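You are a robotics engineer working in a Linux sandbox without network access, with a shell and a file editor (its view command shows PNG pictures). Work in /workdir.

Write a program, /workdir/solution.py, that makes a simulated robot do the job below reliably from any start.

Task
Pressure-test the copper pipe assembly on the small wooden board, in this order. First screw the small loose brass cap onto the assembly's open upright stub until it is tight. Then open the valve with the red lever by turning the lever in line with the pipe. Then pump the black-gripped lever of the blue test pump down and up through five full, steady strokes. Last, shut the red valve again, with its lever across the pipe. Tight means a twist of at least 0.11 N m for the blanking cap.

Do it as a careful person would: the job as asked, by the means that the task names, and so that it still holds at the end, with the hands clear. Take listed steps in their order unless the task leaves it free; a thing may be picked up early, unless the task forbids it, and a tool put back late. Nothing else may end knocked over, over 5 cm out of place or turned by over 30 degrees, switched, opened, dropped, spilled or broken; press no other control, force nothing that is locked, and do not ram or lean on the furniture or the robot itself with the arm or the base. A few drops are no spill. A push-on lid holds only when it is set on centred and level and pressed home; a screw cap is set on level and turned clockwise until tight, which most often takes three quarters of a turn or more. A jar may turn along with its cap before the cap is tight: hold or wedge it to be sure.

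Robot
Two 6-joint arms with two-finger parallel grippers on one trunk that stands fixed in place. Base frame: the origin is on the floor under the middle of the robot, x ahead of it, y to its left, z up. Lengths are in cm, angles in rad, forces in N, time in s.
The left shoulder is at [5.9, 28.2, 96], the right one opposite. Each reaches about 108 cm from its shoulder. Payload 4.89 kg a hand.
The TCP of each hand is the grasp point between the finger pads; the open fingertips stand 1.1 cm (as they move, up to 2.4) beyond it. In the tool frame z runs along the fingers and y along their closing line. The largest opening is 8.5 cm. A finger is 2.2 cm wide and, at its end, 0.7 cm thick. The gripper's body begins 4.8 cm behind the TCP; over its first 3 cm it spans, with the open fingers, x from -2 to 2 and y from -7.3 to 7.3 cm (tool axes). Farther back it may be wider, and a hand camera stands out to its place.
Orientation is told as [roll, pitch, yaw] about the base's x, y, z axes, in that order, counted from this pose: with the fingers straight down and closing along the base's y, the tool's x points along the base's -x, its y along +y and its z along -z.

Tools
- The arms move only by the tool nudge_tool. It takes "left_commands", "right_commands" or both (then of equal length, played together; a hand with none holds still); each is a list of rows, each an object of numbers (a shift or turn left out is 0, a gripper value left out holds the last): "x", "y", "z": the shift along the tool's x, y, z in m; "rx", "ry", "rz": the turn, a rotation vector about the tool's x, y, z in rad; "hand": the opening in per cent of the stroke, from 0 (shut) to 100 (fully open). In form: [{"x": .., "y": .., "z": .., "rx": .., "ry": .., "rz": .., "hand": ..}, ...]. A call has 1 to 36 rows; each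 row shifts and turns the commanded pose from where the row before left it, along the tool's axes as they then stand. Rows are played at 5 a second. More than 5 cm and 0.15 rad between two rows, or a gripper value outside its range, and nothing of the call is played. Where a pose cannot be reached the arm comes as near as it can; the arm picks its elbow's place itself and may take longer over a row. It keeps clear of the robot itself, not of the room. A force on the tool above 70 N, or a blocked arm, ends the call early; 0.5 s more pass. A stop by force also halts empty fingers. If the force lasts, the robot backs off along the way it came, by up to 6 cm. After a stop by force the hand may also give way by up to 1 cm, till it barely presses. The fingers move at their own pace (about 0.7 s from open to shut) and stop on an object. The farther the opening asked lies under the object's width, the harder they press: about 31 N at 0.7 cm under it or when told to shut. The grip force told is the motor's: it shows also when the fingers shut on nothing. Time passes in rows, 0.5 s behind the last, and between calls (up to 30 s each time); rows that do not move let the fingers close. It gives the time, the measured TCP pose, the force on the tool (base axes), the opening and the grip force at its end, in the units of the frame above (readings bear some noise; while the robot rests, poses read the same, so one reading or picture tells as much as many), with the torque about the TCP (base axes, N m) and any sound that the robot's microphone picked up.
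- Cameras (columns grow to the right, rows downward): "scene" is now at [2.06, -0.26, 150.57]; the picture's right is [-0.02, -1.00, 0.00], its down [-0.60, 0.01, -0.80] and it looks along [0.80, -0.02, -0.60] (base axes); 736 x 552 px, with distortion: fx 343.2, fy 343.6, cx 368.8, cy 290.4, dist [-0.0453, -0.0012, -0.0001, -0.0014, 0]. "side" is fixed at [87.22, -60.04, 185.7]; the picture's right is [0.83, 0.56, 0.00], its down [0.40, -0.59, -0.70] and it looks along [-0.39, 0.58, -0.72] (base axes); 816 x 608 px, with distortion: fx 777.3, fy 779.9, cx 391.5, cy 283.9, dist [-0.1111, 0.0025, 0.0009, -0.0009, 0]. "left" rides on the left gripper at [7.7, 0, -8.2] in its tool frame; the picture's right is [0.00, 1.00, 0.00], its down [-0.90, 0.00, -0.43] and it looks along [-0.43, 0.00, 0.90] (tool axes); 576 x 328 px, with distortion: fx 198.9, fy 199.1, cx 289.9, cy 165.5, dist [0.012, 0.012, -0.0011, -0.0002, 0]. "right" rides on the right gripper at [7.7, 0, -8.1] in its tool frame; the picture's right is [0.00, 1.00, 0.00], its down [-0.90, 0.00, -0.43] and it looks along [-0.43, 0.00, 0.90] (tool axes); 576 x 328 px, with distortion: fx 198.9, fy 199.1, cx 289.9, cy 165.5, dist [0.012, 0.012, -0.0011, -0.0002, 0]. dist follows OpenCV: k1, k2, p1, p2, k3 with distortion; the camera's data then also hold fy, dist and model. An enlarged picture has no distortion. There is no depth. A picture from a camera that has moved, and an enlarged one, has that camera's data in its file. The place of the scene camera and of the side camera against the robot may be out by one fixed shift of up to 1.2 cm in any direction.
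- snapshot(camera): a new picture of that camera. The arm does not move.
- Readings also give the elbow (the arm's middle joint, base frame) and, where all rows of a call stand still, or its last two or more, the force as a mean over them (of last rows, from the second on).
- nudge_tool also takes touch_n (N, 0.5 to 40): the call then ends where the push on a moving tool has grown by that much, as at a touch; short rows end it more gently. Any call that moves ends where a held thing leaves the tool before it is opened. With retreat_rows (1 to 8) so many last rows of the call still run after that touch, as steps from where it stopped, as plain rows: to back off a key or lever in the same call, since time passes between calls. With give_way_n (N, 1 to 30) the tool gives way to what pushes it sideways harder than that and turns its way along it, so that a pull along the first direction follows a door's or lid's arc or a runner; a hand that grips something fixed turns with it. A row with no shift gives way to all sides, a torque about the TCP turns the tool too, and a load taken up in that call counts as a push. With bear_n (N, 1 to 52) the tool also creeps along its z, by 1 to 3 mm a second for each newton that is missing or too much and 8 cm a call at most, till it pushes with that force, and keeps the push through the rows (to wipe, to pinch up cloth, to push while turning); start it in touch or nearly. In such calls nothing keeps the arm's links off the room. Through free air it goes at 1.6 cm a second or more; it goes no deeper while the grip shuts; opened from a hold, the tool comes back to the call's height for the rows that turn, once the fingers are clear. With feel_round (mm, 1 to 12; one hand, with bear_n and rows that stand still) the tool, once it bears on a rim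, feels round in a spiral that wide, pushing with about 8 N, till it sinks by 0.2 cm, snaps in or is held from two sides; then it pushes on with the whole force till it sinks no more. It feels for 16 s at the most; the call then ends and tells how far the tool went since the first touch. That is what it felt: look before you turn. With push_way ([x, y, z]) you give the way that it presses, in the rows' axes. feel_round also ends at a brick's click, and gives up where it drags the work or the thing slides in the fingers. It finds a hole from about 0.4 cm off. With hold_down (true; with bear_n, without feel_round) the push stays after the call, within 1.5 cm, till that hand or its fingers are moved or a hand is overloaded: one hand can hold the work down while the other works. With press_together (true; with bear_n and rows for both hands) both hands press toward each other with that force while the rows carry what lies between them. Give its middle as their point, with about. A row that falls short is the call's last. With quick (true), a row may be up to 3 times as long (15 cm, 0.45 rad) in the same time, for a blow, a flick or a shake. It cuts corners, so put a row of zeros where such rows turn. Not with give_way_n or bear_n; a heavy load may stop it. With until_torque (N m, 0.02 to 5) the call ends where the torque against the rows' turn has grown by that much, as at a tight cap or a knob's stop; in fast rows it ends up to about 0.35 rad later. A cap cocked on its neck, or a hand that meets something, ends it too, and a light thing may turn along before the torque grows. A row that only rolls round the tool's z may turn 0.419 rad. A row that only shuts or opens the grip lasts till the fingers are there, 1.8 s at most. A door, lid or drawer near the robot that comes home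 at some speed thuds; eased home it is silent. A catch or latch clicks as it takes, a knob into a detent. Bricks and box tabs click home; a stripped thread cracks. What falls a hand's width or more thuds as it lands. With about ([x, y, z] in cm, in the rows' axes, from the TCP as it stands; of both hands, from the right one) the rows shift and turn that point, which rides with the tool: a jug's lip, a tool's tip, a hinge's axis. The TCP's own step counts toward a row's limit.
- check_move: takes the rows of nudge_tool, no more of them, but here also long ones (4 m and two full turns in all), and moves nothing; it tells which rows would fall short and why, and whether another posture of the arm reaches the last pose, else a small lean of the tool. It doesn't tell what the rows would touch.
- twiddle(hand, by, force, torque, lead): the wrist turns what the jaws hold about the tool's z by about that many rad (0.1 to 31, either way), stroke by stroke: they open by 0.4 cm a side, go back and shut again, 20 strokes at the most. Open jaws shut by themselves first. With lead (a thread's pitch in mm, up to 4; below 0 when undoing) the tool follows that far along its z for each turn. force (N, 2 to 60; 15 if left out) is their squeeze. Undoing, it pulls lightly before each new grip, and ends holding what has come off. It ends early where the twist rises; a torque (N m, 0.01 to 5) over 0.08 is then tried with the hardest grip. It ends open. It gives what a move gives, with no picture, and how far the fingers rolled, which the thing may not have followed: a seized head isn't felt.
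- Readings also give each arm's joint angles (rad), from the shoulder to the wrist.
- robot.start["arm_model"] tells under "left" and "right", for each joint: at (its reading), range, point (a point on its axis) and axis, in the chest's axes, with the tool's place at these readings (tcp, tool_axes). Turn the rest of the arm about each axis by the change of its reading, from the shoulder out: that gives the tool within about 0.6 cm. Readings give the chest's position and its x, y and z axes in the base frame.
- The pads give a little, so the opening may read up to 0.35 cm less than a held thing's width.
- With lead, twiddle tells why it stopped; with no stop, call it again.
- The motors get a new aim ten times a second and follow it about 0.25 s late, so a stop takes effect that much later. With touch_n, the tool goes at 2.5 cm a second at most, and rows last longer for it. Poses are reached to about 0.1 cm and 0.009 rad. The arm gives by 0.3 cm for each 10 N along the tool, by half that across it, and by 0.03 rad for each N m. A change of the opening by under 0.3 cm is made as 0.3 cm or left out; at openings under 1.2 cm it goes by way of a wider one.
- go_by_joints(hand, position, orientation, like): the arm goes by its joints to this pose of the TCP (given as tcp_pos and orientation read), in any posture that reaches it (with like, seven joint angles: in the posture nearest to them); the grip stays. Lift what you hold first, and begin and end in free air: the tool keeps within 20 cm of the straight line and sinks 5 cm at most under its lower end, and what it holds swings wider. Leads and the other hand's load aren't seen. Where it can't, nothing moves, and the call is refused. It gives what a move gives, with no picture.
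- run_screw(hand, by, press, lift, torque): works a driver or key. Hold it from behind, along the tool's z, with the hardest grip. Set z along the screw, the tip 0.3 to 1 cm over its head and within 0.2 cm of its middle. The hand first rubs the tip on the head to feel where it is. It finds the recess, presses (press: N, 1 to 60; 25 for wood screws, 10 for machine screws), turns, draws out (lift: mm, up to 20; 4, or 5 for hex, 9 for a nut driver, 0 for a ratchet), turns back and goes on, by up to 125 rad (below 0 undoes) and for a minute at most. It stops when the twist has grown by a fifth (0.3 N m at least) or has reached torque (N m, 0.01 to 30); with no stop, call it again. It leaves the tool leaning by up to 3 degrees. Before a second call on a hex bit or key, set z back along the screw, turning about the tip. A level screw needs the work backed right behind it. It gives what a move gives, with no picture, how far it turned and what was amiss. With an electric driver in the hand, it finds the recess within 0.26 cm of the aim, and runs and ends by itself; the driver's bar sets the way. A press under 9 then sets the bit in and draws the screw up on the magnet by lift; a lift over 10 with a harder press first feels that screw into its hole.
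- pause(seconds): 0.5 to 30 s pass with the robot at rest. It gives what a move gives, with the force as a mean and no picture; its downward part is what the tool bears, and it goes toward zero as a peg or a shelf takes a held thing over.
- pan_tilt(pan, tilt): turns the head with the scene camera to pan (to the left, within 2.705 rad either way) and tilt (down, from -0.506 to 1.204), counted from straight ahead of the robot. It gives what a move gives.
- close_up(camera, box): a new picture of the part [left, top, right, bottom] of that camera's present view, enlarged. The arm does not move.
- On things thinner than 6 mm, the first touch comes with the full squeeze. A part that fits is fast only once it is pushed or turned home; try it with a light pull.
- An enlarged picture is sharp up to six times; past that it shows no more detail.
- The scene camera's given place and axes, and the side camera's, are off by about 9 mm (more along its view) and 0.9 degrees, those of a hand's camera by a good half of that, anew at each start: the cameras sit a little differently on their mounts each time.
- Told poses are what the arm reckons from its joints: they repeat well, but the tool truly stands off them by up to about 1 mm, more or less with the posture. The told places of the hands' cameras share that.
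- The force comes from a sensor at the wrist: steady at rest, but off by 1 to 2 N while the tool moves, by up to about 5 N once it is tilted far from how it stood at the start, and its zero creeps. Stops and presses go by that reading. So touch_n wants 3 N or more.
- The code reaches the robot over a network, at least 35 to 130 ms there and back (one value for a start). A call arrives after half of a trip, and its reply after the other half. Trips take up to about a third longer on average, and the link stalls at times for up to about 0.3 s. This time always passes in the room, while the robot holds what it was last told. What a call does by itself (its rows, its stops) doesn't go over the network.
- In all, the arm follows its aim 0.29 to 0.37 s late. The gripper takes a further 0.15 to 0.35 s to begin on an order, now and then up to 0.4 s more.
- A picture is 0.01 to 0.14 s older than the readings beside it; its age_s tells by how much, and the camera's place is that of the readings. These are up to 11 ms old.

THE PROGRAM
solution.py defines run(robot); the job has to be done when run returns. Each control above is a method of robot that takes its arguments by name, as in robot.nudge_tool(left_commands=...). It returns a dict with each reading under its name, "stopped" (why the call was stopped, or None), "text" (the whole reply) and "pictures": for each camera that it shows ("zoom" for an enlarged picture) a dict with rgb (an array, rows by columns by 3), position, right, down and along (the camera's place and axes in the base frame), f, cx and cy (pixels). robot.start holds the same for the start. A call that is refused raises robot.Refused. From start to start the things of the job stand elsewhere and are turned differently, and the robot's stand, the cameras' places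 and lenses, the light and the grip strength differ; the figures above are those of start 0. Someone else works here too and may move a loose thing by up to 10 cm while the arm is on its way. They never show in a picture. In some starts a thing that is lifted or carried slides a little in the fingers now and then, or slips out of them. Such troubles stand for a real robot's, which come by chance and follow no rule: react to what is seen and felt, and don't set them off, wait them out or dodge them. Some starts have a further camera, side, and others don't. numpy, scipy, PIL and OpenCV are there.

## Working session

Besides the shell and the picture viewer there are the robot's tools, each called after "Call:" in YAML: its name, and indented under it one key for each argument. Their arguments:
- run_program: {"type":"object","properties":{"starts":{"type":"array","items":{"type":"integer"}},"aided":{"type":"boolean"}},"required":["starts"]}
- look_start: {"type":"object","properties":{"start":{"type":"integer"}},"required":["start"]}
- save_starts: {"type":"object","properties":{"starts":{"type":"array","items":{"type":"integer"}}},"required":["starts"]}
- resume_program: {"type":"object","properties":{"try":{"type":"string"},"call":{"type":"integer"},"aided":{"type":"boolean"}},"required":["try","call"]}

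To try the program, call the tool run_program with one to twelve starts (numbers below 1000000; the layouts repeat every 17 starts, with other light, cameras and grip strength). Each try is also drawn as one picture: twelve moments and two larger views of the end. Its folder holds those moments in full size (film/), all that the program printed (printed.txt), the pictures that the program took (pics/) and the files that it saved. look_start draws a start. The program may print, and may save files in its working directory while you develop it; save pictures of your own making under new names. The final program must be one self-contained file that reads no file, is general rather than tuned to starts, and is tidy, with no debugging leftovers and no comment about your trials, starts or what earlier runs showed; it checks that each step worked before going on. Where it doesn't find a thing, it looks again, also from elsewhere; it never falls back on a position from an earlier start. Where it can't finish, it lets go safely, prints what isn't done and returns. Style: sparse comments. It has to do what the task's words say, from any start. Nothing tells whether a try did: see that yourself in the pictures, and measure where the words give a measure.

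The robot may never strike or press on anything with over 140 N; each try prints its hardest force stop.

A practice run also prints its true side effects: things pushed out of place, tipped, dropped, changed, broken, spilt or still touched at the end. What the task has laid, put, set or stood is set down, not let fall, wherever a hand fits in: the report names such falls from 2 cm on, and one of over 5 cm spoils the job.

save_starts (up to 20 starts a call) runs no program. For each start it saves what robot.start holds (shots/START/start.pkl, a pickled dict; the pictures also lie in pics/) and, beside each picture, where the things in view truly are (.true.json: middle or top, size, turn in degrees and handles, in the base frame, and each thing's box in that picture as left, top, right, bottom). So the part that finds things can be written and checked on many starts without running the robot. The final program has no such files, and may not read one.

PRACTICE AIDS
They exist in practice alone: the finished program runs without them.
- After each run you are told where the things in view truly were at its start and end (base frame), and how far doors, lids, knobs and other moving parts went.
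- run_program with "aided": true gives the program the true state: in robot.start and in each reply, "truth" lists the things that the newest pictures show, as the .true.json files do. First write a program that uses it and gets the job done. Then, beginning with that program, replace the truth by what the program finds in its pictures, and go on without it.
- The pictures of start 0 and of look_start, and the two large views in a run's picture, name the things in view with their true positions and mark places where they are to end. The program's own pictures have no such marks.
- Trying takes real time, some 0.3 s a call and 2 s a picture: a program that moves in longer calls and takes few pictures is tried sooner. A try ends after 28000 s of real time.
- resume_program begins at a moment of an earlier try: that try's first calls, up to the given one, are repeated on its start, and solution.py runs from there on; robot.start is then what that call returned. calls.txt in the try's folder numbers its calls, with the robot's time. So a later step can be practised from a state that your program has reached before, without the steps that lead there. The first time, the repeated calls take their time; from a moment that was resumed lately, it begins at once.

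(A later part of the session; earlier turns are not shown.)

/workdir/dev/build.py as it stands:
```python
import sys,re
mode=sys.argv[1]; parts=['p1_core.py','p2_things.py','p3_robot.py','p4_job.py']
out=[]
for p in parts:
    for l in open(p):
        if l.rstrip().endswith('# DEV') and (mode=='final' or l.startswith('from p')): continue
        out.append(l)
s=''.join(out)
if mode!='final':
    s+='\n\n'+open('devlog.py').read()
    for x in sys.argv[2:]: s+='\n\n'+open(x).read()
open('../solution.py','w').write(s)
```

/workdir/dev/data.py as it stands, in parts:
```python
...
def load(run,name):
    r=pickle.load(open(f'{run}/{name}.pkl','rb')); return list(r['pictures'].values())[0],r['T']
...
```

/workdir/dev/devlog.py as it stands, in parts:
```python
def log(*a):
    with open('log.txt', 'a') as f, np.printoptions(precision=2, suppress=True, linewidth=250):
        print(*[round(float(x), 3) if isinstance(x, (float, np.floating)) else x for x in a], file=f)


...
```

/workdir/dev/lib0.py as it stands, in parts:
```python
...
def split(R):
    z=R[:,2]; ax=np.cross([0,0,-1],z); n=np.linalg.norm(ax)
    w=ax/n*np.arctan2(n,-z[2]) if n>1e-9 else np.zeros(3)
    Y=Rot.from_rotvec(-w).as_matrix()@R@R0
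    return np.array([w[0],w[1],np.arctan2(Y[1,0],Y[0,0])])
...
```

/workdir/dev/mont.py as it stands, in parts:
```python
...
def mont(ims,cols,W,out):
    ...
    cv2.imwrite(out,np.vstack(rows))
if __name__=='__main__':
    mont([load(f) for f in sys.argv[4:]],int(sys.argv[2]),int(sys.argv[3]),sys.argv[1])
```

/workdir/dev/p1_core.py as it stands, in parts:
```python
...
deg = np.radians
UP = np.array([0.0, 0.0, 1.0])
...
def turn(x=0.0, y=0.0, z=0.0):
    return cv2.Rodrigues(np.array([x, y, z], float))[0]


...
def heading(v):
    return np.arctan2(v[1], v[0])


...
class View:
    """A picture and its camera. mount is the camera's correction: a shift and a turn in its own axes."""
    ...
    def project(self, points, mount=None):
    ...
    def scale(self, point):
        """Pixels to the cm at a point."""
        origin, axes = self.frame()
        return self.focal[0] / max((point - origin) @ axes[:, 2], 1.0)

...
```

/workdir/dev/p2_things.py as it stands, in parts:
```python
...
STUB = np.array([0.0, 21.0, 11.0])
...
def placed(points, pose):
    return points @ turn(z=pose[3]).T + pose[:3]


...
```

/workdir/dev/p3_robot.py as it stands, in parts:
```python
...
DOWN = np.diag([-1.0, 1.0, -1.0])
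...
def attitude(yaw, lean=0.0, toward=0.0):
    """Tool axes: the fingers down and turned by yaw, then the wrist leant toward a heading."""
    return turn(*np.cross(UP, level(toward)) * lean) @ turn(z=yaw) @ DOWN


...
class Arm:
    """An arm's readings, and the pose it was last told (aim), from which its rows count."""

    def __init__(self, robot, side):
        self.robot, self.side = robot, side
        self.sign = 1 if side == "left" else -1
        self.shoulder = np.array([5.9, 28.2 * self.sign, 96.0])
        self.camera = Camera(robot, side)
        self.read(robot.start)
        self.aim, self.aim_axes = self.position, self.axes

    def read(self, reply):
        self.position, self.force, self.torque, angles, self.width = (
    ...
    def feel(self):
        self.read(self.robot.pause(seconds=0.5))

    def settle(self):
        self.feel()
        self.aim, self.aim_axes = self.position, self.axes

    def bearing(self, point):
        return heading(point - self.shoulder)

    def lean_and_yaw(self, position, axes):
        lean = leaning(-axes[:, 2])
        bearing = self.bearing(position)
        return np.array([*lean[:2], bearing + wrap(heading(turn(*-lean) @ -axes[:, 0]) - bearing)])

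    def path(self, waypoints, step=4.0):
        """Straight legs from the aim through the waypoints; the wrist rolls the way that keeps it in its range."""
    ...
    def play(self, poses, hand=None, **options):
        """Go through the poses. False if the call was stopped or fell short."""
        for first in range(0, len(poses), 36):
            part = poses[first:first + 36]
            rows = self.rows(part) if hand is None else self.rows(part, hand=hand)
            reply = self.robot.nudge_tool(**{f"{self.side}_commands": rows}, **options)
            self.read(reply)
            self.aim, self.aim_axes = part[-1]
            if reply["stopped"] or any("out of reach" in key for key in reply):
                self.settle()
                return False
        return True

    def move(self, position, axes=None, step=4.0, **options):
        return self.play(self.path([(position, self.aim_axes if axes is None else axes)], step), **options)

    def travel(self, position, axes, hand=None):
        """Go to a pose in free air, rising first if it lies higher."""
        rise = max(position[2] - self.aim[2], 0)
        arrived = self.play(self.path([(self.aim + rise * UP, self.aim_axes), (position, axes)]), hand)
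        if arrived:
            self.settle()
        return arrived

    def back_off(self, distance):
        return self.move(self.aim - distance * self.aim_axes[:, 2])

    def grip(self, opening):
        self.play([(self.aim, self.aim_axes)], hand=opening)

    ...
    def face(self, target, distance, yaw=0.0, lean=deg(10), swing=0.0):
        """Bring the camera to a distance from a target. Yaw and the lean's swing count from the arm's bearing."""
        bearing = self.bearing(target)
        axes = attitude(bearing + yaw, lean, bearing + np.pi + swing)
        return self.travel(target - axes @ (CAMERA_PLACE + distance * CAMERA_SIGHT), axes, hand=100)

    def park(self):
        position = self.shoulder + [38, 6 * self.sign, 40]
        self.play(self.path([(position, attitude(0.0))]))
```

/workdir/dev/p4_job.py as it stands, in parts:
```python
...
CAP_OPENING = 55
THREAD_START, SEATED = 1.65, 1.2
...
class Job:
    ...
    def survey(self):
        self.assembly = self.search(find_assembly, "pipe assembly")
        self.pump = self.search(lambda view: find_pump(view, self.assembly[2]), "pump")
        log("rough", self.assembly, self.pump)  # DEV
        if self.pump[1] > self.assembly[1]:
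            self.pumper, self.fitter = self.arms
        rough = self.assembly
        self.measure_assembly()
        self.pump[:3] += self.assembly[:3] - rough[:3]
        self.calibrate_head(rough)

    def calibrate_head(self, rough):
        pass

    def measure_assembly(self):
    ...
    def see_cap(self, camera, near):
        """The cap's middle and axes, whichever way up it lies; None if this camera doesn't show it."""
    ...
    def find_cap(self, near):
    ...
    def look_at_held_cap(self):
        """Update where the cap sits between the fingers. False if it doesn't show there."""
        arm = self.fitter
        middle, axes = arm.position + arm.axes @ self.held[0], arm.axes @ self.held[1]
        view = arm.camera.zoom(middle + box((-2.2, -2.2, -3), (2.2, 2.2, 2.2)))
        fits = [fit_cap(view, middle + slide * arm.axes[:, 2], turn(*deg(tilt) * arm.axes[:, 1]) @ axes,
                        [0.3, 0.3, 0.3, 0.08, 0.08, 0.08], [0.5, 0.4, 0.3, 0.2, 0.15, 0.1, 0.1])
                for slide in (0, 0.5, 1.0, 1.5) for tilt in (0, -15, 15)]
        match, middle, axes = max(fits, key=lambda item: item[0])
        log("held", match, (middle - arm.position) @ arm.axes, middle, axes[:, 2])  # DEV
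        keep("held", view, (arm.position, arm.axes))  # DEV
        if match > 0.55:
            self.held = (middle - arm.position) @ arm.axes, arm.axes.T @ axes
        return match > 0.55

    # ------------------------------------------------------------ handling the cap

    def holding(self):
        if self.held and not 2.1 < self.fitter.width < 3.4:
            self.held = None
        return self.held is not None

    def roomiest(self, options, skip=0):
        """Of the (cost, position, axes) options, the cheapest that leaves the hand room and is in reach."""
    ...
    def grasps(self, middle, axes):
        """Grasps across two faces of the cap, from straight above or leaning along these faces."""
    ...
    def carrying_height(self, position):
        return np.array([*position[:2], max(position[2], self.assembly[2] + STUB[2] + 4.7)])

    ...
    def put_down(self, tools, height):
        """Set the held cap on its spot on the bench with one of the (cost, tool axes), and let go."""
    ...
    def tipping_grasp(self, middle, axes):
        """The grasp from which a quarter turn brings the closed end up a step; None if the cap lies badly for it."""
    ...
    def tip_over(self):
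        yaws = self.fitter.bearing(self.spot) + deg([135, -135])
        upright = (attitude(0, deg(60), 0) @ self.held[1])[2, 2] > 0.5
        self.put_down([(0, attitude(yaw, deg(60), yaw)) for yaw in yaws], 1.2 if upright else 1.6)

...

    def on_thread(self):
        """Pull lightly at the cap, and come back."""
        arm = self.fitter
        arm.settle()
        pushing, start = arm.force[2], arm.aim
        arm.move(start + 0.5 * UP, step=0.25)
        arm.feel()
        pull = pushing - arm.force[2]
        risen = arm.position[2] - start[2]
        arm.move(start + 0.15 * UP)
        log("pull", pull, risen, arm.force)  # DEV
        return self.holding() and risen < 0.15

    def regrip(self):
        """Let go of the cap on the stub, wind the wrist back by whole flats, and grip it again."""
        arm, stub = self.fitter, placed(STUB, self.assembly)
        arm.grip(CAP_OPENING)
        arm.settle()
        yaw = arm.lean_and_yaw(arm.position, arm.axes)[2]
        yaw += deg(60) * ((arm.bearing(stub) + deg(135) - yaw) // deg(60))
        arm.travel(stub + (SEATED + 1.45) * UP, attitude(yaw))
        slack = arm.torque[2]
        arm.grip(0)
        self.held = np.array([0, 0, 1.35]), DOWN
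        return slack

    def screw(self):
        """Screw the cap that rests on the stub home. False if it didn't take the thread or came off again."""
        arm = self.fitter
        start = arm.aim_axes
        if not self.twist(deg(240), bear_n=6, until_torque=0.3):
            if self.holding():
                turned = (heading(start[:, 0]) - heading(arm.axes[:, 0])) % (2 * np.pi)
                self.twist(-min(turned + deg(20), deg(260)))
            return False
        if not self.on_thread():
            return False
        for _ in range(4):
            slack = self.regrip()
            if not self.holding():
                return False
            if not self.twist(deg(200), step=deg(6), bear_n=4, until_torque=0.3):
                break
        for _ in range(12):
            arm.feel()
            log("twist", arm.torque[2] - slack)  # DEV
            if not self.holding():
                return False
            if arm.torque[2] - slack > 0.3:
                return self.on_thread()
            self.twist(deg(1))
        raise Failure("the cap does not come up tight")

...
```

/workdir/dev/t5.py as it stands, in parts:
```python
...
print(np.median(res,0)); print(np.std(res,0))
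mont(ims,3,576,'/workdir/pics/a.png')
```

```bash
cd /workdir; cut -c1-200 runs/011_start3/log.txt
```

```text
0.0 left [ 51.25  28.18 122.95] [0. 0. 0.] F [0. 0. 0.] T [0. 0. 0.] w 8.51   []
0.0 right [ 34.19 -18.28 147.61] [ 0.  0. -0.] F [0. 0. 0.] T [0. 0. 0.] w 8.51   []
rough [78.61 -2.69 88.41 -0.   -0.  ] [ 97.57 -36.48  88.    -0.01]
2.9 left [ 69.44   8.27 118.7 ] [-0.   -0.17 -0.3 ] F [ 0.3  0.1 -0.2] T [-0.03  0.01 -0.01] w 8.51   []
4.0 left [ 69.43   8.32 118.68] [-0.   -0.17 -0.3 ] F [ 0.1  0.  -0.2] T [ 0.   -0.01 -0.02] w 8.51   []
5.6 left [ 71.06   9.63 113.63] [ 0.   -0.52 -0.28] F [0.5 0.2 0.8] T [-0.01  0.08 -0.05] w 8.51   []
6.6 left [ 71.06   9.61 113.64] [ 0.   -0.52 -0.28] F [0.3 0.4 0.2] T [-0.04  0.02 -0.06] w 8.51   []
9.0 left [ 74.08   6.99 114.78] [ 0.2  -0.17 -1.17] F [0.3 0.9 0. ] T [-0.13  0.03 -0.04] w 8.51   []
10.0 left [ 74.07   7.01 114.76] [ 0.2  -0.17 -1.17] F [ 0.4  0.6 -0.4] T [-0.1   0.04 -0.04] w 8.51   []
14.4 left [ 73.13  10.84 114.16] [-0.33 -0.12  0.96] F [0.6 0.1 0. ] T [-0.01  0.05 -0.03] w 8.51   []
15.5 left [ 73.12  10.83 114.17] [-0.33 -0.12  0.96] F [0.4 0.3 0.1] T [-0.05  0.04 -0.05] w 8.51   []
assembly [79.97 -2.14 90.1   0.    0.  ] [0.97 1.   0.83 0.85 0.92]
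17.6 left [ 79.89  18.95 107.11] [0.01 0.   1.44] F [-0.1 -0.1  0.3] T [ 0.   -0.03  0.  ] w 8.51   []
18.6 left [ 79.89  18.94 107.1 ] [0.01 0.   1.44] F [-0.1  0.1  0.4] T [-0.03 -0.03  0.  ] w 8.51   []
24.6 left [ 79.93  18.91 107.09] [ 0.    0.   -1.69] F [-0.2  0.2 -0.1] T [-0.02 -0.06  0.01] w 8.51   []
25.7 left [ 79.93  18.91 107.1 ] [ 0.    0.   -1.69] F [-0.3  0.2 -0.1] T [-0.02 -0.07  0.02] w 8.51   []
assembly [79.98 -2.15 90.02 -0.    0.  ] [0.65 0.67 0.64 0.86 0.91] [[0.96 0.94]
 [0.79 0.83]] [ 0.29  0.12  0.44  0.    0.   -0.  ]
29.2 left [ 75.95   7.04 114.65] [-0.   -0.17 -0.3 ] F [0.2 0.2 0. ] T [-0.04  0.01 -0.03] w 8.51   []
30.3 left [ 75.96   7.05 114.67] [-0.   -0.17 -0.3 ] F [0.3 0.2 0. ] T [-0.04  0.01 -0.03] w 8.51   []
see left 0.896 [66.02  4.9  91.24] [0. 0. 1.] 29.814 [array([0.9 , 0.54, 0.86])]
33.7 left [ 66.13   4.89 105.73] [-0.   -0.    0.53] F [0.2 0.2 0.5] T [-0.03  0.01  0.03] w 4.71   []
34.7 left [ 66.16   4.89 105.71] [-0.   -0.    0.53] F [ 0.1 -0.3  0. ] T [ 0.02 -0.02  0.02] w 4.71   []
38.4 left [65.86  4.93 98.68] [-0.   -0.    0.53] F [-0.1 -0.2  0.1] T [ 0.02 -0.03  0.03] w 4.71   []
39.5 left [65.87  4.94 98.69] [-0.   -0.    0.53] F [0.1 0.1 0.2] T [-0.01 -0.01  0.02] w 4.71   []
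see left 0.974 [65.97  4.85 91.26] [-0. -0.  1.] -29.624 [array([0.97, 0.4 , 0.97])]
43.4 left [65.97  4.85 92.69] [-0.   -0.    0.53] F [ 0.3 -0.2  0.6] T [0.   0.03 0.02] w 4.71   []
44.9 left [65.97  4.83 92.68] [-0.   -0.    0.53] F [0.4 0.  0.9] T [-0.04  0.02  0.02] w 2.76   []
49.8 left [ 80.03  18.75 105.72] [ 0.   -0.01  2.05] F [-0.5  0.   0.1] T [ 0.  -0.1  0. ] w 2.76   []
50.8 left [ 80.04  18.77 105.68] [ 0.   -0.01  2.05] F [-0.1 -0.1 -0.2] T [ 0.01 -0.03  0.01] w 2.76   []
held 0.971 [-0.02  0.08  1.46] [ 79.95  18.76 104.22] [ 0.01 -0.02  1.  ]
52.0 left [ 80.04  18.92 105.36] [0.   0.01 2.05] F [0.1 0.2 0. ] T [-0.03  0.    0.01] w 2.76   []
54.1 left [ 80.07  18.9  104.15] [0.   0.01 2.05] F [-0.2  0.   0.6] T [0.04 0.   0.01] w 2.76 stopped in row 8 (left hand): the force on the tool changed by as much  []
55.1 left [ 80.07  18.9  104.15] [0.   0.01 2.05] F [ 0.1 -0.3  1.1] T [ 0.07 -0.01  0.01] w 2.76   []
touch True [0.01 0.02 0.02]
61.8 left [ 80.06  19.06 103.88] [ 0.01  0.02 -2.13] F [4.8 4.2 6.1] T [-0.05  0.    0.06] w 2.76   []
62.9 left [ 80.05  19.06 103.88] [ 0.01  0.02 -2.13] F [3.9 4.6 5.8] T [-0.08 -0.1   0.05] w 2.76   []
64.0 left [ 80.05  19.06 103.88] [ 0.01  0.02 -2.13] F [ 4.1  4.6 -2.8] T [-0.04 -0.22  0.04] w 2.76   []
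65.0 left [ 80.05  19.06 103.88] [ 0.01  0.02 -2.13] F [ 3.7  4.6 -3.1] T [-0.05 -0.24  0.06] w 2.76   []
65.9 left [ 80.05  19.06 103.88] [ 0.01  0.02 -2.13] F [3.7 4.6 2.3] T [ 0.   -0.16  0.05] w 2.76   []
pull 8.9 0.0 [3.7 4.6 2.3]
67.6 left [ 80.05  19.06 103.88] [ 0.01  0.02 -2.13] F [-0.4  0.3  0.2] T [-0.07 -0.09  0.03] w 4.67   []
68.6 left [ 80.05  19.06 103.88] [ 0.01  0.02 -2.13] F [-0.4  0.5  0.2] T [-0.08 -0.08  0.03] w 4.67   []
76.1 left [ 79.88  18.53 103.4 ] [0.   0.   2.05] F [-0.6 -0.1  0. ] T [ 0.02 -0.1   0.  ] w 4.67   []
77.2 left [ 79.88  18.53 103.4 ] [0.   0.   2.05] F [-0.4 -0.3  0.3] T [ 0.06 -0.07 -0.01] w 4.67   []
78.6 left [ 80.14  18.7  103.48] [-0.    0.    2.05] F [6.4 3.2 0. ] T [ 0.18 -0.22 -0.03] w 2.76   []
84.3 left [ 79.76  18.98 103.32] [ 0.    0.   -0.06] F [ 1.1 -0.2  0.1] T [ 0.04 -0.08 -0.09] w 2.81 stopped in row 22 (left hand): the torque grew by the amount asked; th  []
85.4 left [ 79.76  18.98 103.32] [ 0.    0.   -0.05] F [1.6 0.2 0.5] T [ 0.   -0.13 -0.08] w 2.81   []
86.5 left [ 79.76  18.98 103.32] [ 0.    0.   -0.05] F [1.7 0.1 0.1] T [-0.02 -0.12 -0.05] w 2.81   []
twist -0.04
87.3 left [ 79.76  18.98 103.32] [ 0.    0.   -0.06] F [ 0.1 -0.2  0. ] T [ 0.02 -0.05  0.43] w 2.81   []
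88.4 left [ 79.76  18.98 103.32] [ 0.    0.   -0.06] F [-0.4 -0.1  0.3] T [-0.02 -0.05  0.41] w 2.81   []
twist 0.42
89.4 left [ 79.75  18.98 103.32] [ 0.    0.   -0.06] F [-0.5  0.3  0.5] T [-0.03 -0.08  0.38] w 2.81   []
90.5 left [ 79.76  18.98 103.33] [ 0.    0.01 -0.06] F [ -1.5  -0.3 -12.2] T [-0.01 -0.16  0.36] w 2.81   []
91.5 left [ 79.76  18.98 103.33] [ 0.    0.01 -0.06] F [ -2.   -0.3 -14.8] T [ 0.   -0.03  0.28] w 2.81   []
92.4 left [ 79.76  18.98 103.33] [ 0.    0.01 -0.06] F [-2.1  0.3  0.2] T [-0.06  0.    0.3 ] w 2.81   []
pull 15.3 0.01 [-2.1  0.3  0.2]
93.7 left [ 79.75  18.97 103.43] [ 0.    0.   -0.07] F [-0.2  0.1  0. ] T [-0.01 -0.06  0.02] w 4.67   []
94.8 left [ 79.74  18.87 108.43] [ 0.    0.   -0.07] F [ 0.1 -0.1 -0.4] T [ 0.01 -0.02  0.  ] w 4.67   []
95.6 left [ 79.73  18.88 108.44] [ 0.    0.01 -0.07] F [ 0.3 -0.1 -0.3] T [0.   0.03 0.  ] w 4.67   []
96.9 left [ 79.97  18.77 110.04] [ 0.    0.   -0.14] F [-0.3  0.6  0. ] T [-0.07 -0.07  0.02] w 8.51   []
98.0 left [ 80.    18.79 110.01] [ 0.    0.   -0.14] F [-0.1 -0.1  0.3] T [ 0.03 -0.04  0.01] w 8.51   []
seated 0.82 [-0.03  0.03  1.3 ] [-0. -0.  1.]
101.0 left [ 73.43  -1.55 105.63] [-0.08 -0.19  0.01] F [0.3 0.5 0.1] T [-0.07  0.02 -0.01] w 2.53   []
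102.0 left [ 73.42  -1.56 105.65] [-0.08 -0.19  0.01] F [0.2 0.7 0.4] T [-0.07  0.03 -0.01] w 2.53   []
lever -1.0 -0.289 [[1.]]
103.2 left [ 74.11  -1.76 102.77] [-0.08 -0.19  0.01] F [-0.2  0.4  0.4] T [-0.05 -0.06  0.  ] w 2.53   []
104.3 left [ 74.09  -1.74 102.79] [-0.08 -0.19  0.01] F [-0.3  0.6  0.2] T [-0.08 -0.07  0.  ] w 2.53   []
106.4 left [74.68 -2.03 99.87] [-0.08 -0.19  0.01] F [0.4 0.2 0.8] T [-0.02  0.04 -0.02] w 2.53   []
110.2 left [79.34 -7.08 99.82] [-0.2   0.05  1.42] F [-3.8  1.1 -1.1] T [-0.01  0.05 -0.06] w 2.6   []
113.0 left [80.08 -7.06 99.8 ] [-0.18  0.08  1.62] F [-3.1  0.9 -1.4] T [-0.03 -0.04 -0.07] w 2.55 stopped in row 11 (left hand): the force on the tool changed by as muc  []
114.0 left [80.08 -7.06 99.8 ] [-0.18  0.08  1.62] F [-3.   0.5 -1.7] T [ 0.02 -0.02 -0.06] w 2.55   []
114.9 left [79.76 -7.03 99.8 ] [-0.2   0.08  1.56] F [ 0.3 -0.1  0. ] T [0.02 0.02 0.01] w 2.53   []
116.0 left [ 78.61  -6.57 105.71] [-0.2   0.08  1.56] F [ 0.4  0.2 -0.6] T [-0.05  0.01 -0.01] w 2.53   []
117.1 left [ 78.59  -6.57 105.69] [-0.2   0.08  1.56] F [ 0.2 -0.1 -0.3] T [ 0.   -0.01 -0.01] w 2.53   []
118.1 left [ 78.59  -6.57 105.69] [-0.2   0.08  1.56] F [ 0.3  0.3 -0.2] T [-0.06  0.   -0.03] w 2.53   []
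lever 90.0 89.926 [[0.96]]
122.1 left [ 43.76  34.05 136.12] [ 0. -0.  0.] F [-0.1 -0.1 -0.1] T [ 0.03 -0.03  0.  ] w 2.53   []
125.0 right [ 67.4  -34.75 142.23] [ 0.   -0.43 -0.11] F [0.8 0.2 0.5] T [-0.01  0.1  -0.02] w 8.51   []
126.1 right [ 67.38 -34.73 142.23] [ 0.   -0.44 -0.11] F [0.6 0.1 0.4] T [-0.01  0.09 -0.02] w 8.51   []
128.7 right [ 68.61 -30.55 137.77] [ 0.18 -0.58 -1.03] F [ 0.2 -0.7 -0.2] T [ 0.06 -0.01  0.04] w 8.51   []
129.7 right [ 68.6  -30.56 137.76] [ 0.18 -0.58 -1.03] F [-0.1 -0.8  0.4] T [0.11 0.   0.07] w 8.51   []
133.7 right [ 67.68 -39.13 137.81] [-0.18 -0.59  0.82] F [1.6 0.9 0. ] T [-0.1   0.2  -0.01] w 8.51   []
134.8 right [ 67.68 -39.13 137.81] [-0.18 -0.59  0.82] F [1.6 0.8 0.2] T [-0.1   0.22  0.  ] w 8.51   []
pump [ 98.04 -34.9   90.09   0.  ] [0.9  0.56 0.68 0.55 0.74] [-0.15 -0.08 -0.57 -0.    0.   -0.01]
137.7 right [ 67.58 -34.99 132.37] [ 0.   -0.17  0.  ] F [0.3 0.3 0. ] T [-0.03  0.05  0.  ] w 6.81   []
138.8 right [ 67.56 -34.97 132.4 ] [ 0.   -0.17  0.  ] F [ 0.3 -0.2 -0.1] T [0.04 0.04 0.  ] w 6.83   []
needle 408 [ 0.55 -0.65]
142.6 right [ 68.79 -34.94 125.49] [ 0.   -0.17  0.  ] F [0.4 0.  0.7] T [0.   0.06 0.  ] w 6.81   []
144.0 right [ 68.8  -35.02 125.5 ] [ 0.   -0.17  0.  ] F [-0.1 -3.1  1.3] T [ 0.2   0.11 -0.04] w 2.69   []
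147.1 right [ 66.78 -35.02 109.26] [-0.   -0.72  0.  ] F [-1.9  0.1 10.2] T [ 0.03  0.12 -0.02] w 2.69  thud []
miss 0.109
150.2 right [ 68.79 -35.01 125.49] [-0.   -0.17  0.  ] F [-4.1 -2.1  1.6] T [0.06 0.16 0.03] w 2.69   []
miss 0.079
153.3 right [ 66.84 -35.03 109.22] [-0.   -0.72  0.  ] F [-1.1  0.3 11. ] T [-0.01  0.12  0.02] w 2.69  thud []
miss 0.122
156.3 right [ 68.8  -35.02 125.46] [-0.   -0.17  0.  ] F [-3.  -0.3 -0.5] T [0.15 0.08 0.07] w 2.69   []
miss 0.089
159.4 right [ 66.82 -35.02 109.23] [-0.   -0.72  0.  ] F [-0.8  0.2  9.1] T [-0.07  0.12 -0.18] w 2.69  thud []
miss 0.11
162.5 right [ 68.79 -35.01 125.44] [-0.   -0.17  0.  ] F [-3.4  0.3  0. ] T [ 0.04  0.06 -0.05] w 2.69   []
miss 0.094
165.6 right [ 66.85 -35.01 109.19] [-0.   -0.72  0.  ] F [-0.3  0.4  7.2] T [-0.08 -0.05  0.  ] w 2.69  thud []
miss 0.134
168.7 right [ 68.78 -35.01 125.41] [-0.   -0.17  0.  ] F [-3.1 -0.2 -4.4] T [-0.09  0.03 -0.03] w 2.69   []
miss 0.118
171.7 right [ 66.89 -35.03 109.19] [-0.   -0.72  0.  ] F [-1.1  0.5  7. ] T [-0.17  0.02 -0.1 ] w 2.69  thud []
miss 0.152
174.8 right [ 68.79 -35.02 125.37] [-0.   -0.17  0.  ] F [-3.6 -0.1 -6.5] T [-0.05  0.01 -0.05] w 2.69   []
miss 0.15
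176.7 right [ 68.78 -35.03 125.37] [-0.   -0.17  0.  ] F [ 0.5  0.1 -0.4] T [-0.01  0.04 -0.02] w 6.81   []
178.0 right [ 67.78 -34.95 132.5 ] [-0.   -0.17  0.  ] F [0.3 0.1 0. ] T [0.01 0.06 0.  ] w 6.81   []
179.1 right [ 67.76 -34.93 132.51] [-0.   -0.17  0.  ] F [ 0.6 -0.1 -0.2] T [0.03 0.07 0.  ] w 6.81   []
needle 429 [0.95 0.41]
181.3 right [ 43.82 -34.31 135.99] [ 0. -0.  0.] F [ 0.6 -0.3 -0.2] T [0.06 0.08 0.  ] w 6.81   []
185.3 left [ 78.41  -6.54 105.78] [-0.2   0.07  1.56] F [0.1 0.3 0. ] T [-0.04 -0.01 -0.01] w 2.53   []
186.4 left [ 78.45  -6.55 105.73] [-0.2   0.07  1.56] F [0.2 0.6 0.1] T [-0.08  0.   -0.02] w 2.53   []
lever 90.0 89.746 [[0.93]]
187.6 left [ 79.07  -6.81 102.77] [-0.2   0.08  1.56] F [0.1 0.7 0. ] T [-0.1  -0.03 -0.03] w 2.53   []
188.7 left [ 79.08  -6.8  102.76] [-0.2   0.08  1.56] F [0.2 0.7 0. ] T [-0.09  0.   -0.04] w 2.53   []
190.5 left [79.62 -7.07 99.82] [-0.2   0.08  1.55] F [-0.2  0.2  0.1] T [-0.03 -0.05 -0.02] w 2.53   []
194.4 left [74.67 -2.49 99.92] [-0.12 -0.18  0.14] F [-0.1 -4.6  2.4] T [-0.04  0.01  0.  ] w 2.6   []
197.2 left [74.77 -1.51 99.91] [-0.07 -0.2  -0.08] F [-0.2 -2.5 -0.6] T [-0.03 -0.05  0.  ] w 2.55 stopped in row 11 (left hand): the force on the tool changed by as muc  []
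198.3 left [74.72 -1.52 99.91] [-0.07 -0.2  -0.09] F [ 0.1 -2.6  1.2] T [-0.08  0.02  0.  ] w 2.6   []
199.1 left [74.64 -1.94 99.74] [-0.08 -0.19  0.01] F [0.1 0.2 0.5] T [-0.03 -0.01 -0.01] w 2.53   []
200.2 left [ 73.54  -1.47 105.61] [-0.08 -0.19  0.01] F [ 0.4  0.2 -0.6] T [-0.03  0.   -0.02] w 2.53   []
201.3 left [ 73.53  -1.48 105.63] [-0.08 -0.19  0.01] F [ 0.3  0.2 -0.3] T [-0.03 -0.01 -0.02] w 2.53   []
202.4 left [ 73.53  -1.48 105.63] [-0.08 -0.19  0.01] F [ 0.3  0.  -0.2] T [-0.01  0.   -0.02] w 2.53   []
lever -1.0 -0.177 [[1.]]
206.0 left [ 43.78  34.22 135.9 ] [-0.   -0.01  0.  ] F [ 0.   0.4 -0.7] T [-0.05 -0.03 -0.02] w 2.53   []
206.9 right [ 43.89 -34.26 136.02] [-0. -0.  0.] F [ 0.4  0.  -0.5] T [0.   0.06 0.  ] w 6.81   []
```

View /workdir/runs/011_start3/film.png

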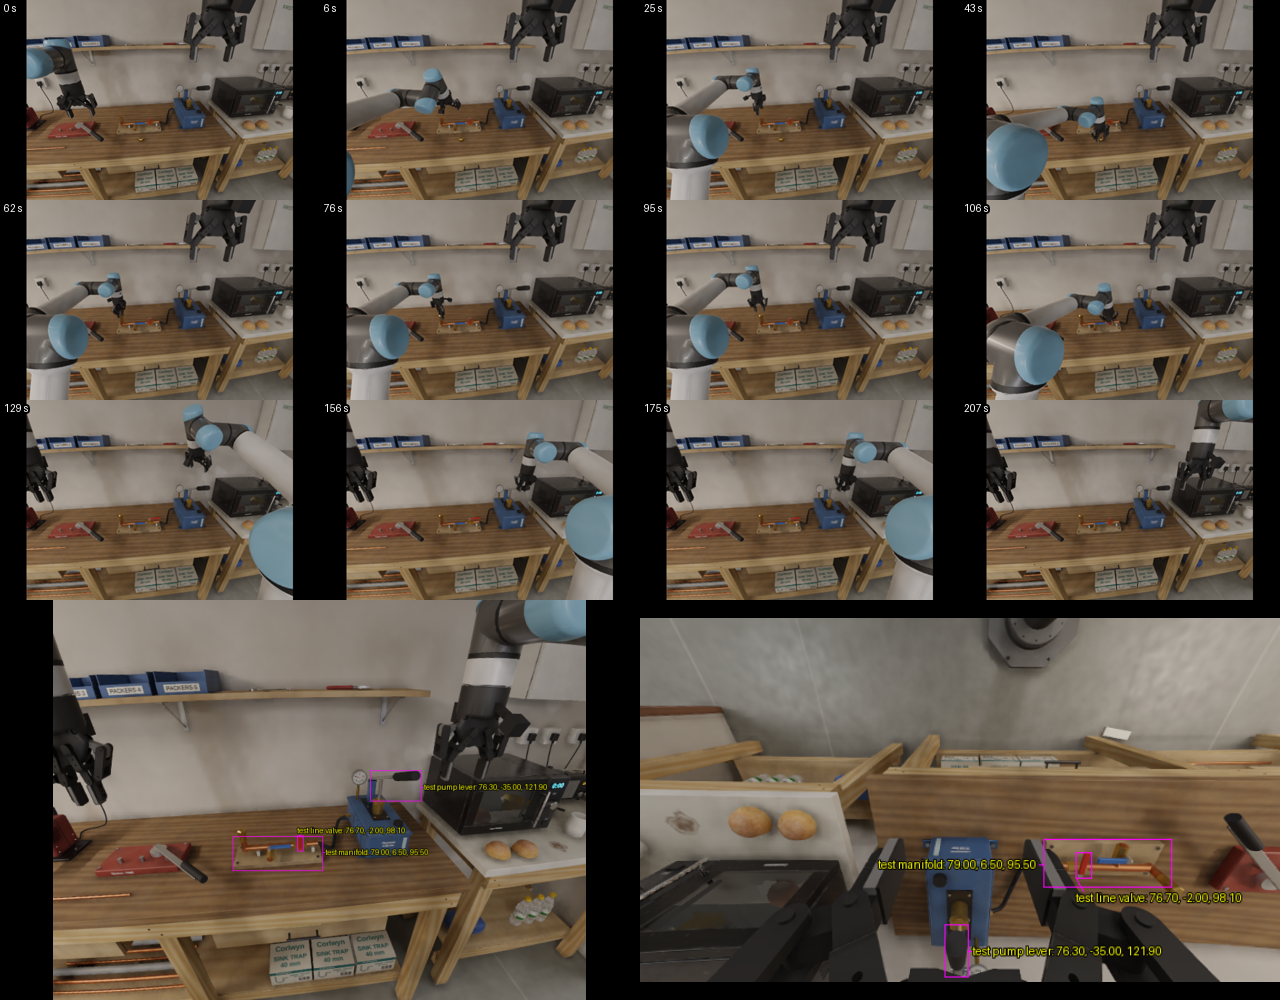

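```bash
cd /workdir/dev; python - <<'E'
s=open('p3_robot.py').read()
s=s.replace('''    """An arm's readings, and the pose it was last told (aim), from which its rows count."""''','''    """An arm's readings and its aim: the pose it was last told, from which the next rows count."""''')
s=s.replace('''        self.aim, self.aim_axes = self.position, self.axes

    def read(''','''        self.aim, self.aim_axes, self.readings = self.position, self.axes, 2

    def read(''')
s=s.replace('''    def settle(self):
        self.feel()
        self.aim, self.aim_axes = self.position, self.axes
''','''    def settle(self):
        """In free air the arm rests at its aim, give or take friction: average the readings into it."""
        self.feel()
        self.readings += 1
        twist = Rotation.from_matrix(self.axes @ self.aim_axes.T).as_rotvec()
        self.aim = self.aim + (self.position - self.aim) / self.readings
        self.aim_axes = turn(*twist / self.readings) @ self.aim_axes

    def lose_aim(self):
        """After a stop or a press, the aim is known only roughly."""
        self.feel()
        self.aim, self.aim_axes, self.readings = self.position, self.axes, 0
''')
s=s.replace('''                self.settle()
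                return False
        return True
''','''                self.lose_aim()
                return False
        if "bear_n" in options:
            self.lose_aim()
        return True
''')
open('p3_robot.py','w').write(s)
s=open('p4_job.py').read()
s=s.replace('''        if match > 0.55:
            self.held = (middle - arm.position) @ arm.axes, arm.axes.T @ axes
        return match > 0.55
''','''        if match > 0.55:
            offset, axis = (middle - arm.position) @ arm.axes, axes[:, 2] @ arm.axes
            self.held = offset * [1, 0, 1], turn(y=np.arctan2(-axis[0], -axis[2])) @ DOWN
        return match > 0.55
''')
a=s.index('    def on_thread'); b=s.index('    def screw')
s=s[:a]+'''    def on_thread(self):
        """Pull lightly at the cap, and come back."""
        arm = self.fitter
        start, ease = arm.aim, 0.05 * np.clip(arm.force[2], 0, 8)
        arm.move(start + (ease + 0.35) * UP, step=0.25)
        arm.feel()
        fast = self.holding() and arm.force[2] < -3
        arm.move(start + ease * UP)
        return fast

    def regrip(self):
        """Let go of the cap on the stub, wind the wrist back by whole flats, and grip it again."""
        arm, stub = self.fitter, placed(STUB, self.assembly)
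        arm.grip(CAP_OPENING)
        yaw = arm.lean_and_yaw(arm.position, arm.axes)[2]
        yaw += deg(60) * ((arm.bearing(stub) + deg(135) - yaw) // deg(60))
        arm.travel(stub + 5 * UP, attitude(yaw))
        arm.move(stub + (SEATED + 1.45) * UP)
        arm.feel()
        slack = arm.torque[2]
        arm.grip(0)
        self.held = np.array([0, 0, 1.35]), DOWN
        return slack

'''+s[b:]
s=s.replace('''            if arm.torque[2] - slack > 0.3:
                return self.on_thread()
            self.twist(deg(1))''','''            if arm.torque[2] - slack > 0.27:
                return True
            self.twist(deg(0.6))''').replace('for _ in range(12):\n            arm.feel()','for _ in range(20):\n            arm.feel()')
s=s.replace('''        self.calibrate_head(rough)

    def calibrate_head(self, rough):
        pass
''','')
open('p4_job.py','w').write(s)
E
cat > stage.py <<'E'
def run(robot):
    job = Job(robot); arm = job.fitter
    def truth(tag):
        r = robot.snapshot(camera='left')
        log(tag, [t for t in r.get('truth', []) if t['name'] == 'blanking cap'])
    job.survey()
    cap = job.find_cap(placed([0, 8, 0], job.assembly))
    job.spot = np.array([*cap[0][:2], job.assembly[2]])
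    def blind_take(cap, position, axes):
        arm.travel(job.carrying_height(position - 6 * axes[:, 2]), axes, hand=CAP_OPENING)
        arm.move(position - 6 * axes[:, 2]); job.see_cap(arm.camera, cap[0]); truth('hover')
        arm.move(position, step=.5, touch_n=8); arm.grip(0)
        job.held = (cap[0] - arm.position) @ arm.axes, arm.axes.T @ cap[1]
    def looks():
        for yaw, d in ((0, 34), (70, 26), (-70, 22)):
            arm.face(job.spot, d, deg(yaw)); c = job.see_cap(arm.camera, job.spot); truth('look')
        arm.park(); job.see_cap(job.head, job.spot)
        return c
    blind_take(cap, *job.tipping_grasp(*cap))
    held = job.held
    job.tip_over()
    axes = arm.aim_axes @ held[1]
    c = looks()
    a = axes[:, 2] * [1, 1, 0]
    cap = (np.array([*(c[0] if c else job.spot)[:2], job.spot[2] + 1.4]), turn(z=heading(a) + np.pi / 2) @ turn(x=np.pi / 2))
    log('expect', cap[0], cap[1][:, 2])
    blind_take(cap, *job.roomiest(job.grasps(*cap)))
    spin = arm.bearing(job.spot) - heading(a)
    job.put_down([(3 * abs(e), turn(z=spin + e) @ arm.aim_axes) for e in deg(np.arange(-180, 180, 20))], 1.4)
    c = looks()
    cap = (np.array([*(c[0] if c else job.spot)[:2], job.spot[2] + 1.4]), turn(z=arm.bearing(job.spot) + np.pi + np.pi / 2) @ turn(x=np.pi / 2))
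    blind_take(cap, *job.tipping_grasp(*cap))
    job.tip_over()
    c = looks()
    for d in (6, 3):
        arm.travel(job.spot + (d + 2.6) * UP, attitude(0), hand=55); job.see_cap(arm.camera, job.spot)
    arm.back_off(10); arm.park()
E
python build.py dev stage.py
```

```text
(no output)
```

Call:
run_program:
  starts: [3]
  aided: true

```text
start 3: the program ran to its end; ended at 157 s after 137 calls; force stops 0; side effects: test cap tipped; picture: runs/012_start3/film.png
truly, at the start (base frame, cm): test manifold middle [79.0, 6.5, 95.5], turned -90.0 degrees; test line valve middle [76.7, -2.0, 98.1], turned to 0.0 degrees (shut 0.0, open 90.0); test pump lever middle [76.3, -35.0, 121.9], turned to -0.0 degrees (shut 0.0, open 30.0); pipe bender lever middle [70.6, 38.1, 96.7], turned to 0.0 degrees (shut 0.0, open 130.0); release valve middle [75.0, 5.6, 98.1], turned to 0.0 degrees (shut 0.0, open 90.0); blanking cap middle [66.0, 5.0, 91.2], turned 180.0 degrees
truly, at the end (base frame, cm): test manifold middle [79.0, 6.5, 95.5], turned -90.0 degrees; test line valve middle [76.7, -2.0, 98.1], turned to 0.0 degrees (shut 0.0, open 90.0); test pump lever middle [76.3, -35.0, 121.9], turned to -0.0 degrees (shut 0.0, open 30.0)
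truly, parts that move: test line valve turns from 0 (shut) to 90 (open) degrees: 0 at the start, 0 to 0 on the way, 0 at the end; test pump lever turns from 0 (shut) to 30 (open) degrees: -0 at the start, -0 to -0 on the way, -0 at the end; pipe bender lever turns from 0 (shut) to 130 (open) degrees: 0 at the start, 0 to 0 on the way, 0 at the end; release valve turns from 0 (shut) to 90 (open) degrees: 0 at the start, 0 to 0 on the way, 0 at the end; spanners drawer slides from 0 (shut) to 360 (open) mm: 0 at the start, 0 to 0 on the way, 0 at the end
```

```bash
cd /workdir; sed -n '20,$p' runs/012_start3/log.txt | cut -c1-200 | grep -E "see|look|hover|expect|stopped|reach|thud|w 2|w 3"; cat > dev/kept.py <<'E'
import pickle,numpy as np,glob,sys
from p4_job import *
import p4_job,p3_robot
p4_job.log=p3_robot.log=lambda *a:None
def kept(f):
    d,extra=pickle.load(open(f,'rb')); v=View.__new__(View); v.__dict__.update(d); v.rgb=v.rgb.astype(np.float32); return v,extra
def crop(v,c,r,W=240):
    px=v.project(c); s=v.scale(c)*r
    M=np.array([[W/2/s,0,W/2-px[0]*W/2/s],[0,W/2/s,W/2-px[1]*W/2/s]])
    return cv2.warpAffine(v.rgb.clip(0,255).astype(np.uint8)[:,:,::-1],M,(W,W),flags=cv2.INTER_CUBIC),M
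if __name__=='__main__':
    from mont import mont
    ims=[]
    for f in sorted(glob.glob(sys.argv[1]+'/*_see.pkl')):
        v,pl=kept(f); im,_=crop(v,pl[0]+1.2*UP,3); cv2.putText(im,f.split('/')[-1][:2],(4,16),0,.6,(255,255,255)); ims.append(im)
    mont(ims,7,240,'/workdir/pics/a.png')
E
cd dev; python kept.py ../runs/012_start3
```

```text
see left 0.889 [66.01  4.93 91.28] [ 0. -0.  1.] 29.552 [array([0.89, 0.57, 0.85])]
see left 0.935 [65.95  4.88 91.3 ] [-0.  0.  1.] 29.66 [array([0.94, 0.54, 0.77])]
hover [{'name': 'blanking cap', 'centre': [66.0, 5.0, 91.2], 'size': [2.8, 3.2, 2.4], 'yaw': 180.0, 'tilt': 0, 'foot_top_z': [90.0, 92.4]}]
41.3 left [64.99  5.49 92.81] [ 0.   -0.53 -0.53] F [0.3 0.4 0.5] T [-0.06  0.02 -0.05] w 2.76   []
43.0 left [ 65.     5.46 105.78] [ 0.1  -0.52 -0.66] F [ 0.2  0.2 -0.3] T [-0.04  0.   -0.06] w 0.0 stopped in row 5 (left hand): the held thing left the tool; the comman  []
see left 0.689 [60.76  5.66 91.48] [-0.8 -0.6 -0. ] -53.291 [array([0.35, 0.69, 0.4 ])]
look [{'name': 'blanking cap', 'centre': [60.7, 5.7, 91.4], 'size': [2.8, 3.2, 2.4], 'yaw': -53.0, 'tilt': 90, 'foot_top_z': [89.3, 93.5]}]
see left 0.96 [60.69  5.68 91.47] [-0.8 -0.6 -0. ] -53.322 [array([0.32, 0.96, 0.38])]
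look [{'name': 'blanking cap', 'centre': [60.7, 5.7, 91.4], 'size': [2.8, 3.2, 2.4], 'yaw': -53.0, 'tilt': 90, 'foot_top_z': [89.3, 93.5]}]
see left 0.966 [60.74  5.63 91.49] [-0.8 -0.6  0. ] -53.3 [array([0.39, 0.97, 0.42])]
look [{'name': 'blanking cap', 'centre': [60.7, 5.7, 91.4], 'size': [2.8, 3.2, 2.4], 'yaw': -53.0, 'tilt': 90, 'foot_top_z': [89.3, 93.5]}]
see scene 0.892 [57.94  4.89 91.42] [-0.8  -0.61  0.  ] -52.746 [array([0.35, 0.89, 0.45])]
expect [60.74  5.63 91.47] [-0.53 -0.85  0.  ]
see left 0.791 [60.76  5.63 91.47] [-0.79 -0.62 -0.  ] -51.745 [array([0.34, 0.79, 0.33])]
hover [{'name': 'blanking cap', 'centre': [60.7, 5.7, 91.4], 'size': [2.8, 3.2, 2.4], 'yaw': -53.0, 'tilt': 90, 'foot_top_z': [89.3, 93.5]}]
77.2 left [60.73  5.64 92.74] [-0.   -0.   -0.56] F [-0.1  0.1  0.5] T [ 0.   -0.05  0.01] w 2.39   []
82.2 left [65.99  4.94 95.26] [0.  0.  1.2] F [ 0.   0.4 -0.1] T [-0.05 -0.03 -0.02] w 2.39   []
84.9 left [65.97  4.93 92.73] [0.  0.  1.2] F [-0.6  0.2  1.1] T [-0.01 -0.1   0.  ] w 2.39 stopped in row 10 (left hand): the force on the tool changed by as muc  []
86.0 left [65.96  4.93 92.73] [0.  0.  1.2] F [-0.5  0.   0.3] T [ 0.02 -0.13  0.02] w 2.39   []
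see left 0.914 [65.9   4.63 91.48] [ 0.93 -0.36  0.  ] 68.722 [array([0.4 , 0.91, 0.39])]
look [{'name': 'blanking cap', 'centre': [65.9, 4.7, 91.4], 'size': [2.8, 3.2, 2.4], 'yaw': 69.0, 'tilt': 90, 'foot_top_z': [89.3, 93.5]}]
see left 0.938 [65.83  4.58 91.48] [ 0.93 -0.36  0.  ] 68.664 [array([0.32, 0.94, 0.52])]
look [{'name': 'blanking cap', 'centre': [65.9, 4.7, 91.4], 'size': [2.8, 3.2, 2.4], 'yaw': 69.0, 'tilt': 90, 'foot_top_z': [89.3, 93.5]}]
see left 0.853 [65.87  4.54 91.49] [ 0.93 -0.37 -0.  ] 68.462 [array([0.27, 0.85, 0.46])]
look [{'name': 'blanking cap', 'centre': [65.9, 4.7, 91.4], 'size': [2.8, 3.2, 2.4], 'yaw': 69.0, 'tilt': 90, 'foot_top_z': [89.3, 93.5]}]
see scene 0.851 [62.88  3.8  91.39] [ 0.93 -0.38 -0.  ] 67.81 [array([0.37, 0.85, 0.41])]
see left 0.851 [65.81  4.6  91.5 ] [ 0.93 -0.36  0.  ] 68.605 [array([0.33, 0.85, 0.43])]
hover [{'name': 'blanking cap', 'centre': [65.9, 4.7, 91.4], 'size': [2.8, 3.2, 2.4], 'yaw': 69.0, 'tilt': 90, 'foot_top_z': [89.3, 93.5]}]
121.0 left [64.72  4.94 92.9 ] [ 0.   -0.52 -0.36] F [0.1 0.3 0.6] T [-0.05 -0.02 -0.03] w 3.2   []
122.4 left [ 64.78   4.92 104.97] [ 0.   -0.52 -0.36] F [ 0.4  0.3 -0.6] T [-0.04 -0.04 -0.06] w 0.0 stopped in row 4 (left hand): the held thing left the tool; the comman  []
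see left 0.973 [71.76  3.08 91.52] [-0.93  0.38 -0.  ] -112.041 [array([0.5 , 0.97, 0.6 ])]
look [{'name': 'blanking cap', 'centre': [71.7, 3.2, 91.4], 'size': [2.8, 3.2, 2.4], 'yaw': 139.0, 'tilt': 90, 'foot_top_z': [90.0, 92.8]}]
see left 0.977 [71.71  3.1  91.51] [-0.93  0.38 -0.  ] -112.215 [array([0.47, 0.98, 0.47])]
look [{'name': 'blanking cap', 'centre': [71.7, 3.2, 91.4], 'size': [2.8, 3.2, 2.4], 'yaw': 139.0, 'tilt': 90, 'foot_top_z': [90.0, 92.8]}]
see left 0.647 [72.09  2.94 91.54] [ 0.92 -0.38 -0.  ] 67.391 [array([0.47, 0.65, 0.48])]
look [{'name': 'blanking cap', 'centre': [71.7, 3.2, 91.4], 'size': [2.8, 3.2, 2.4], 'yaw': 139.0, 'tilt': 90, 'foot_top_z': [90.0, 92.8]}]
see scene 0.948 [68.82  2.18 91.4 ] [ 0.92 -0.4  -0.  ] 66.71 [array([0.4 , 0.95, 0.45])]
see left 0.981 [71.73  3.07 91.52] [-0.93  0.38 -0.  ] -112.084 [array([0.57, 0.98, 0.65])]
see left 0.988 [71.72  3.07 91.55] [-0.93  0.38 -0.  ] -112.251 [array([0.52, 0.99, 0.62])]
```

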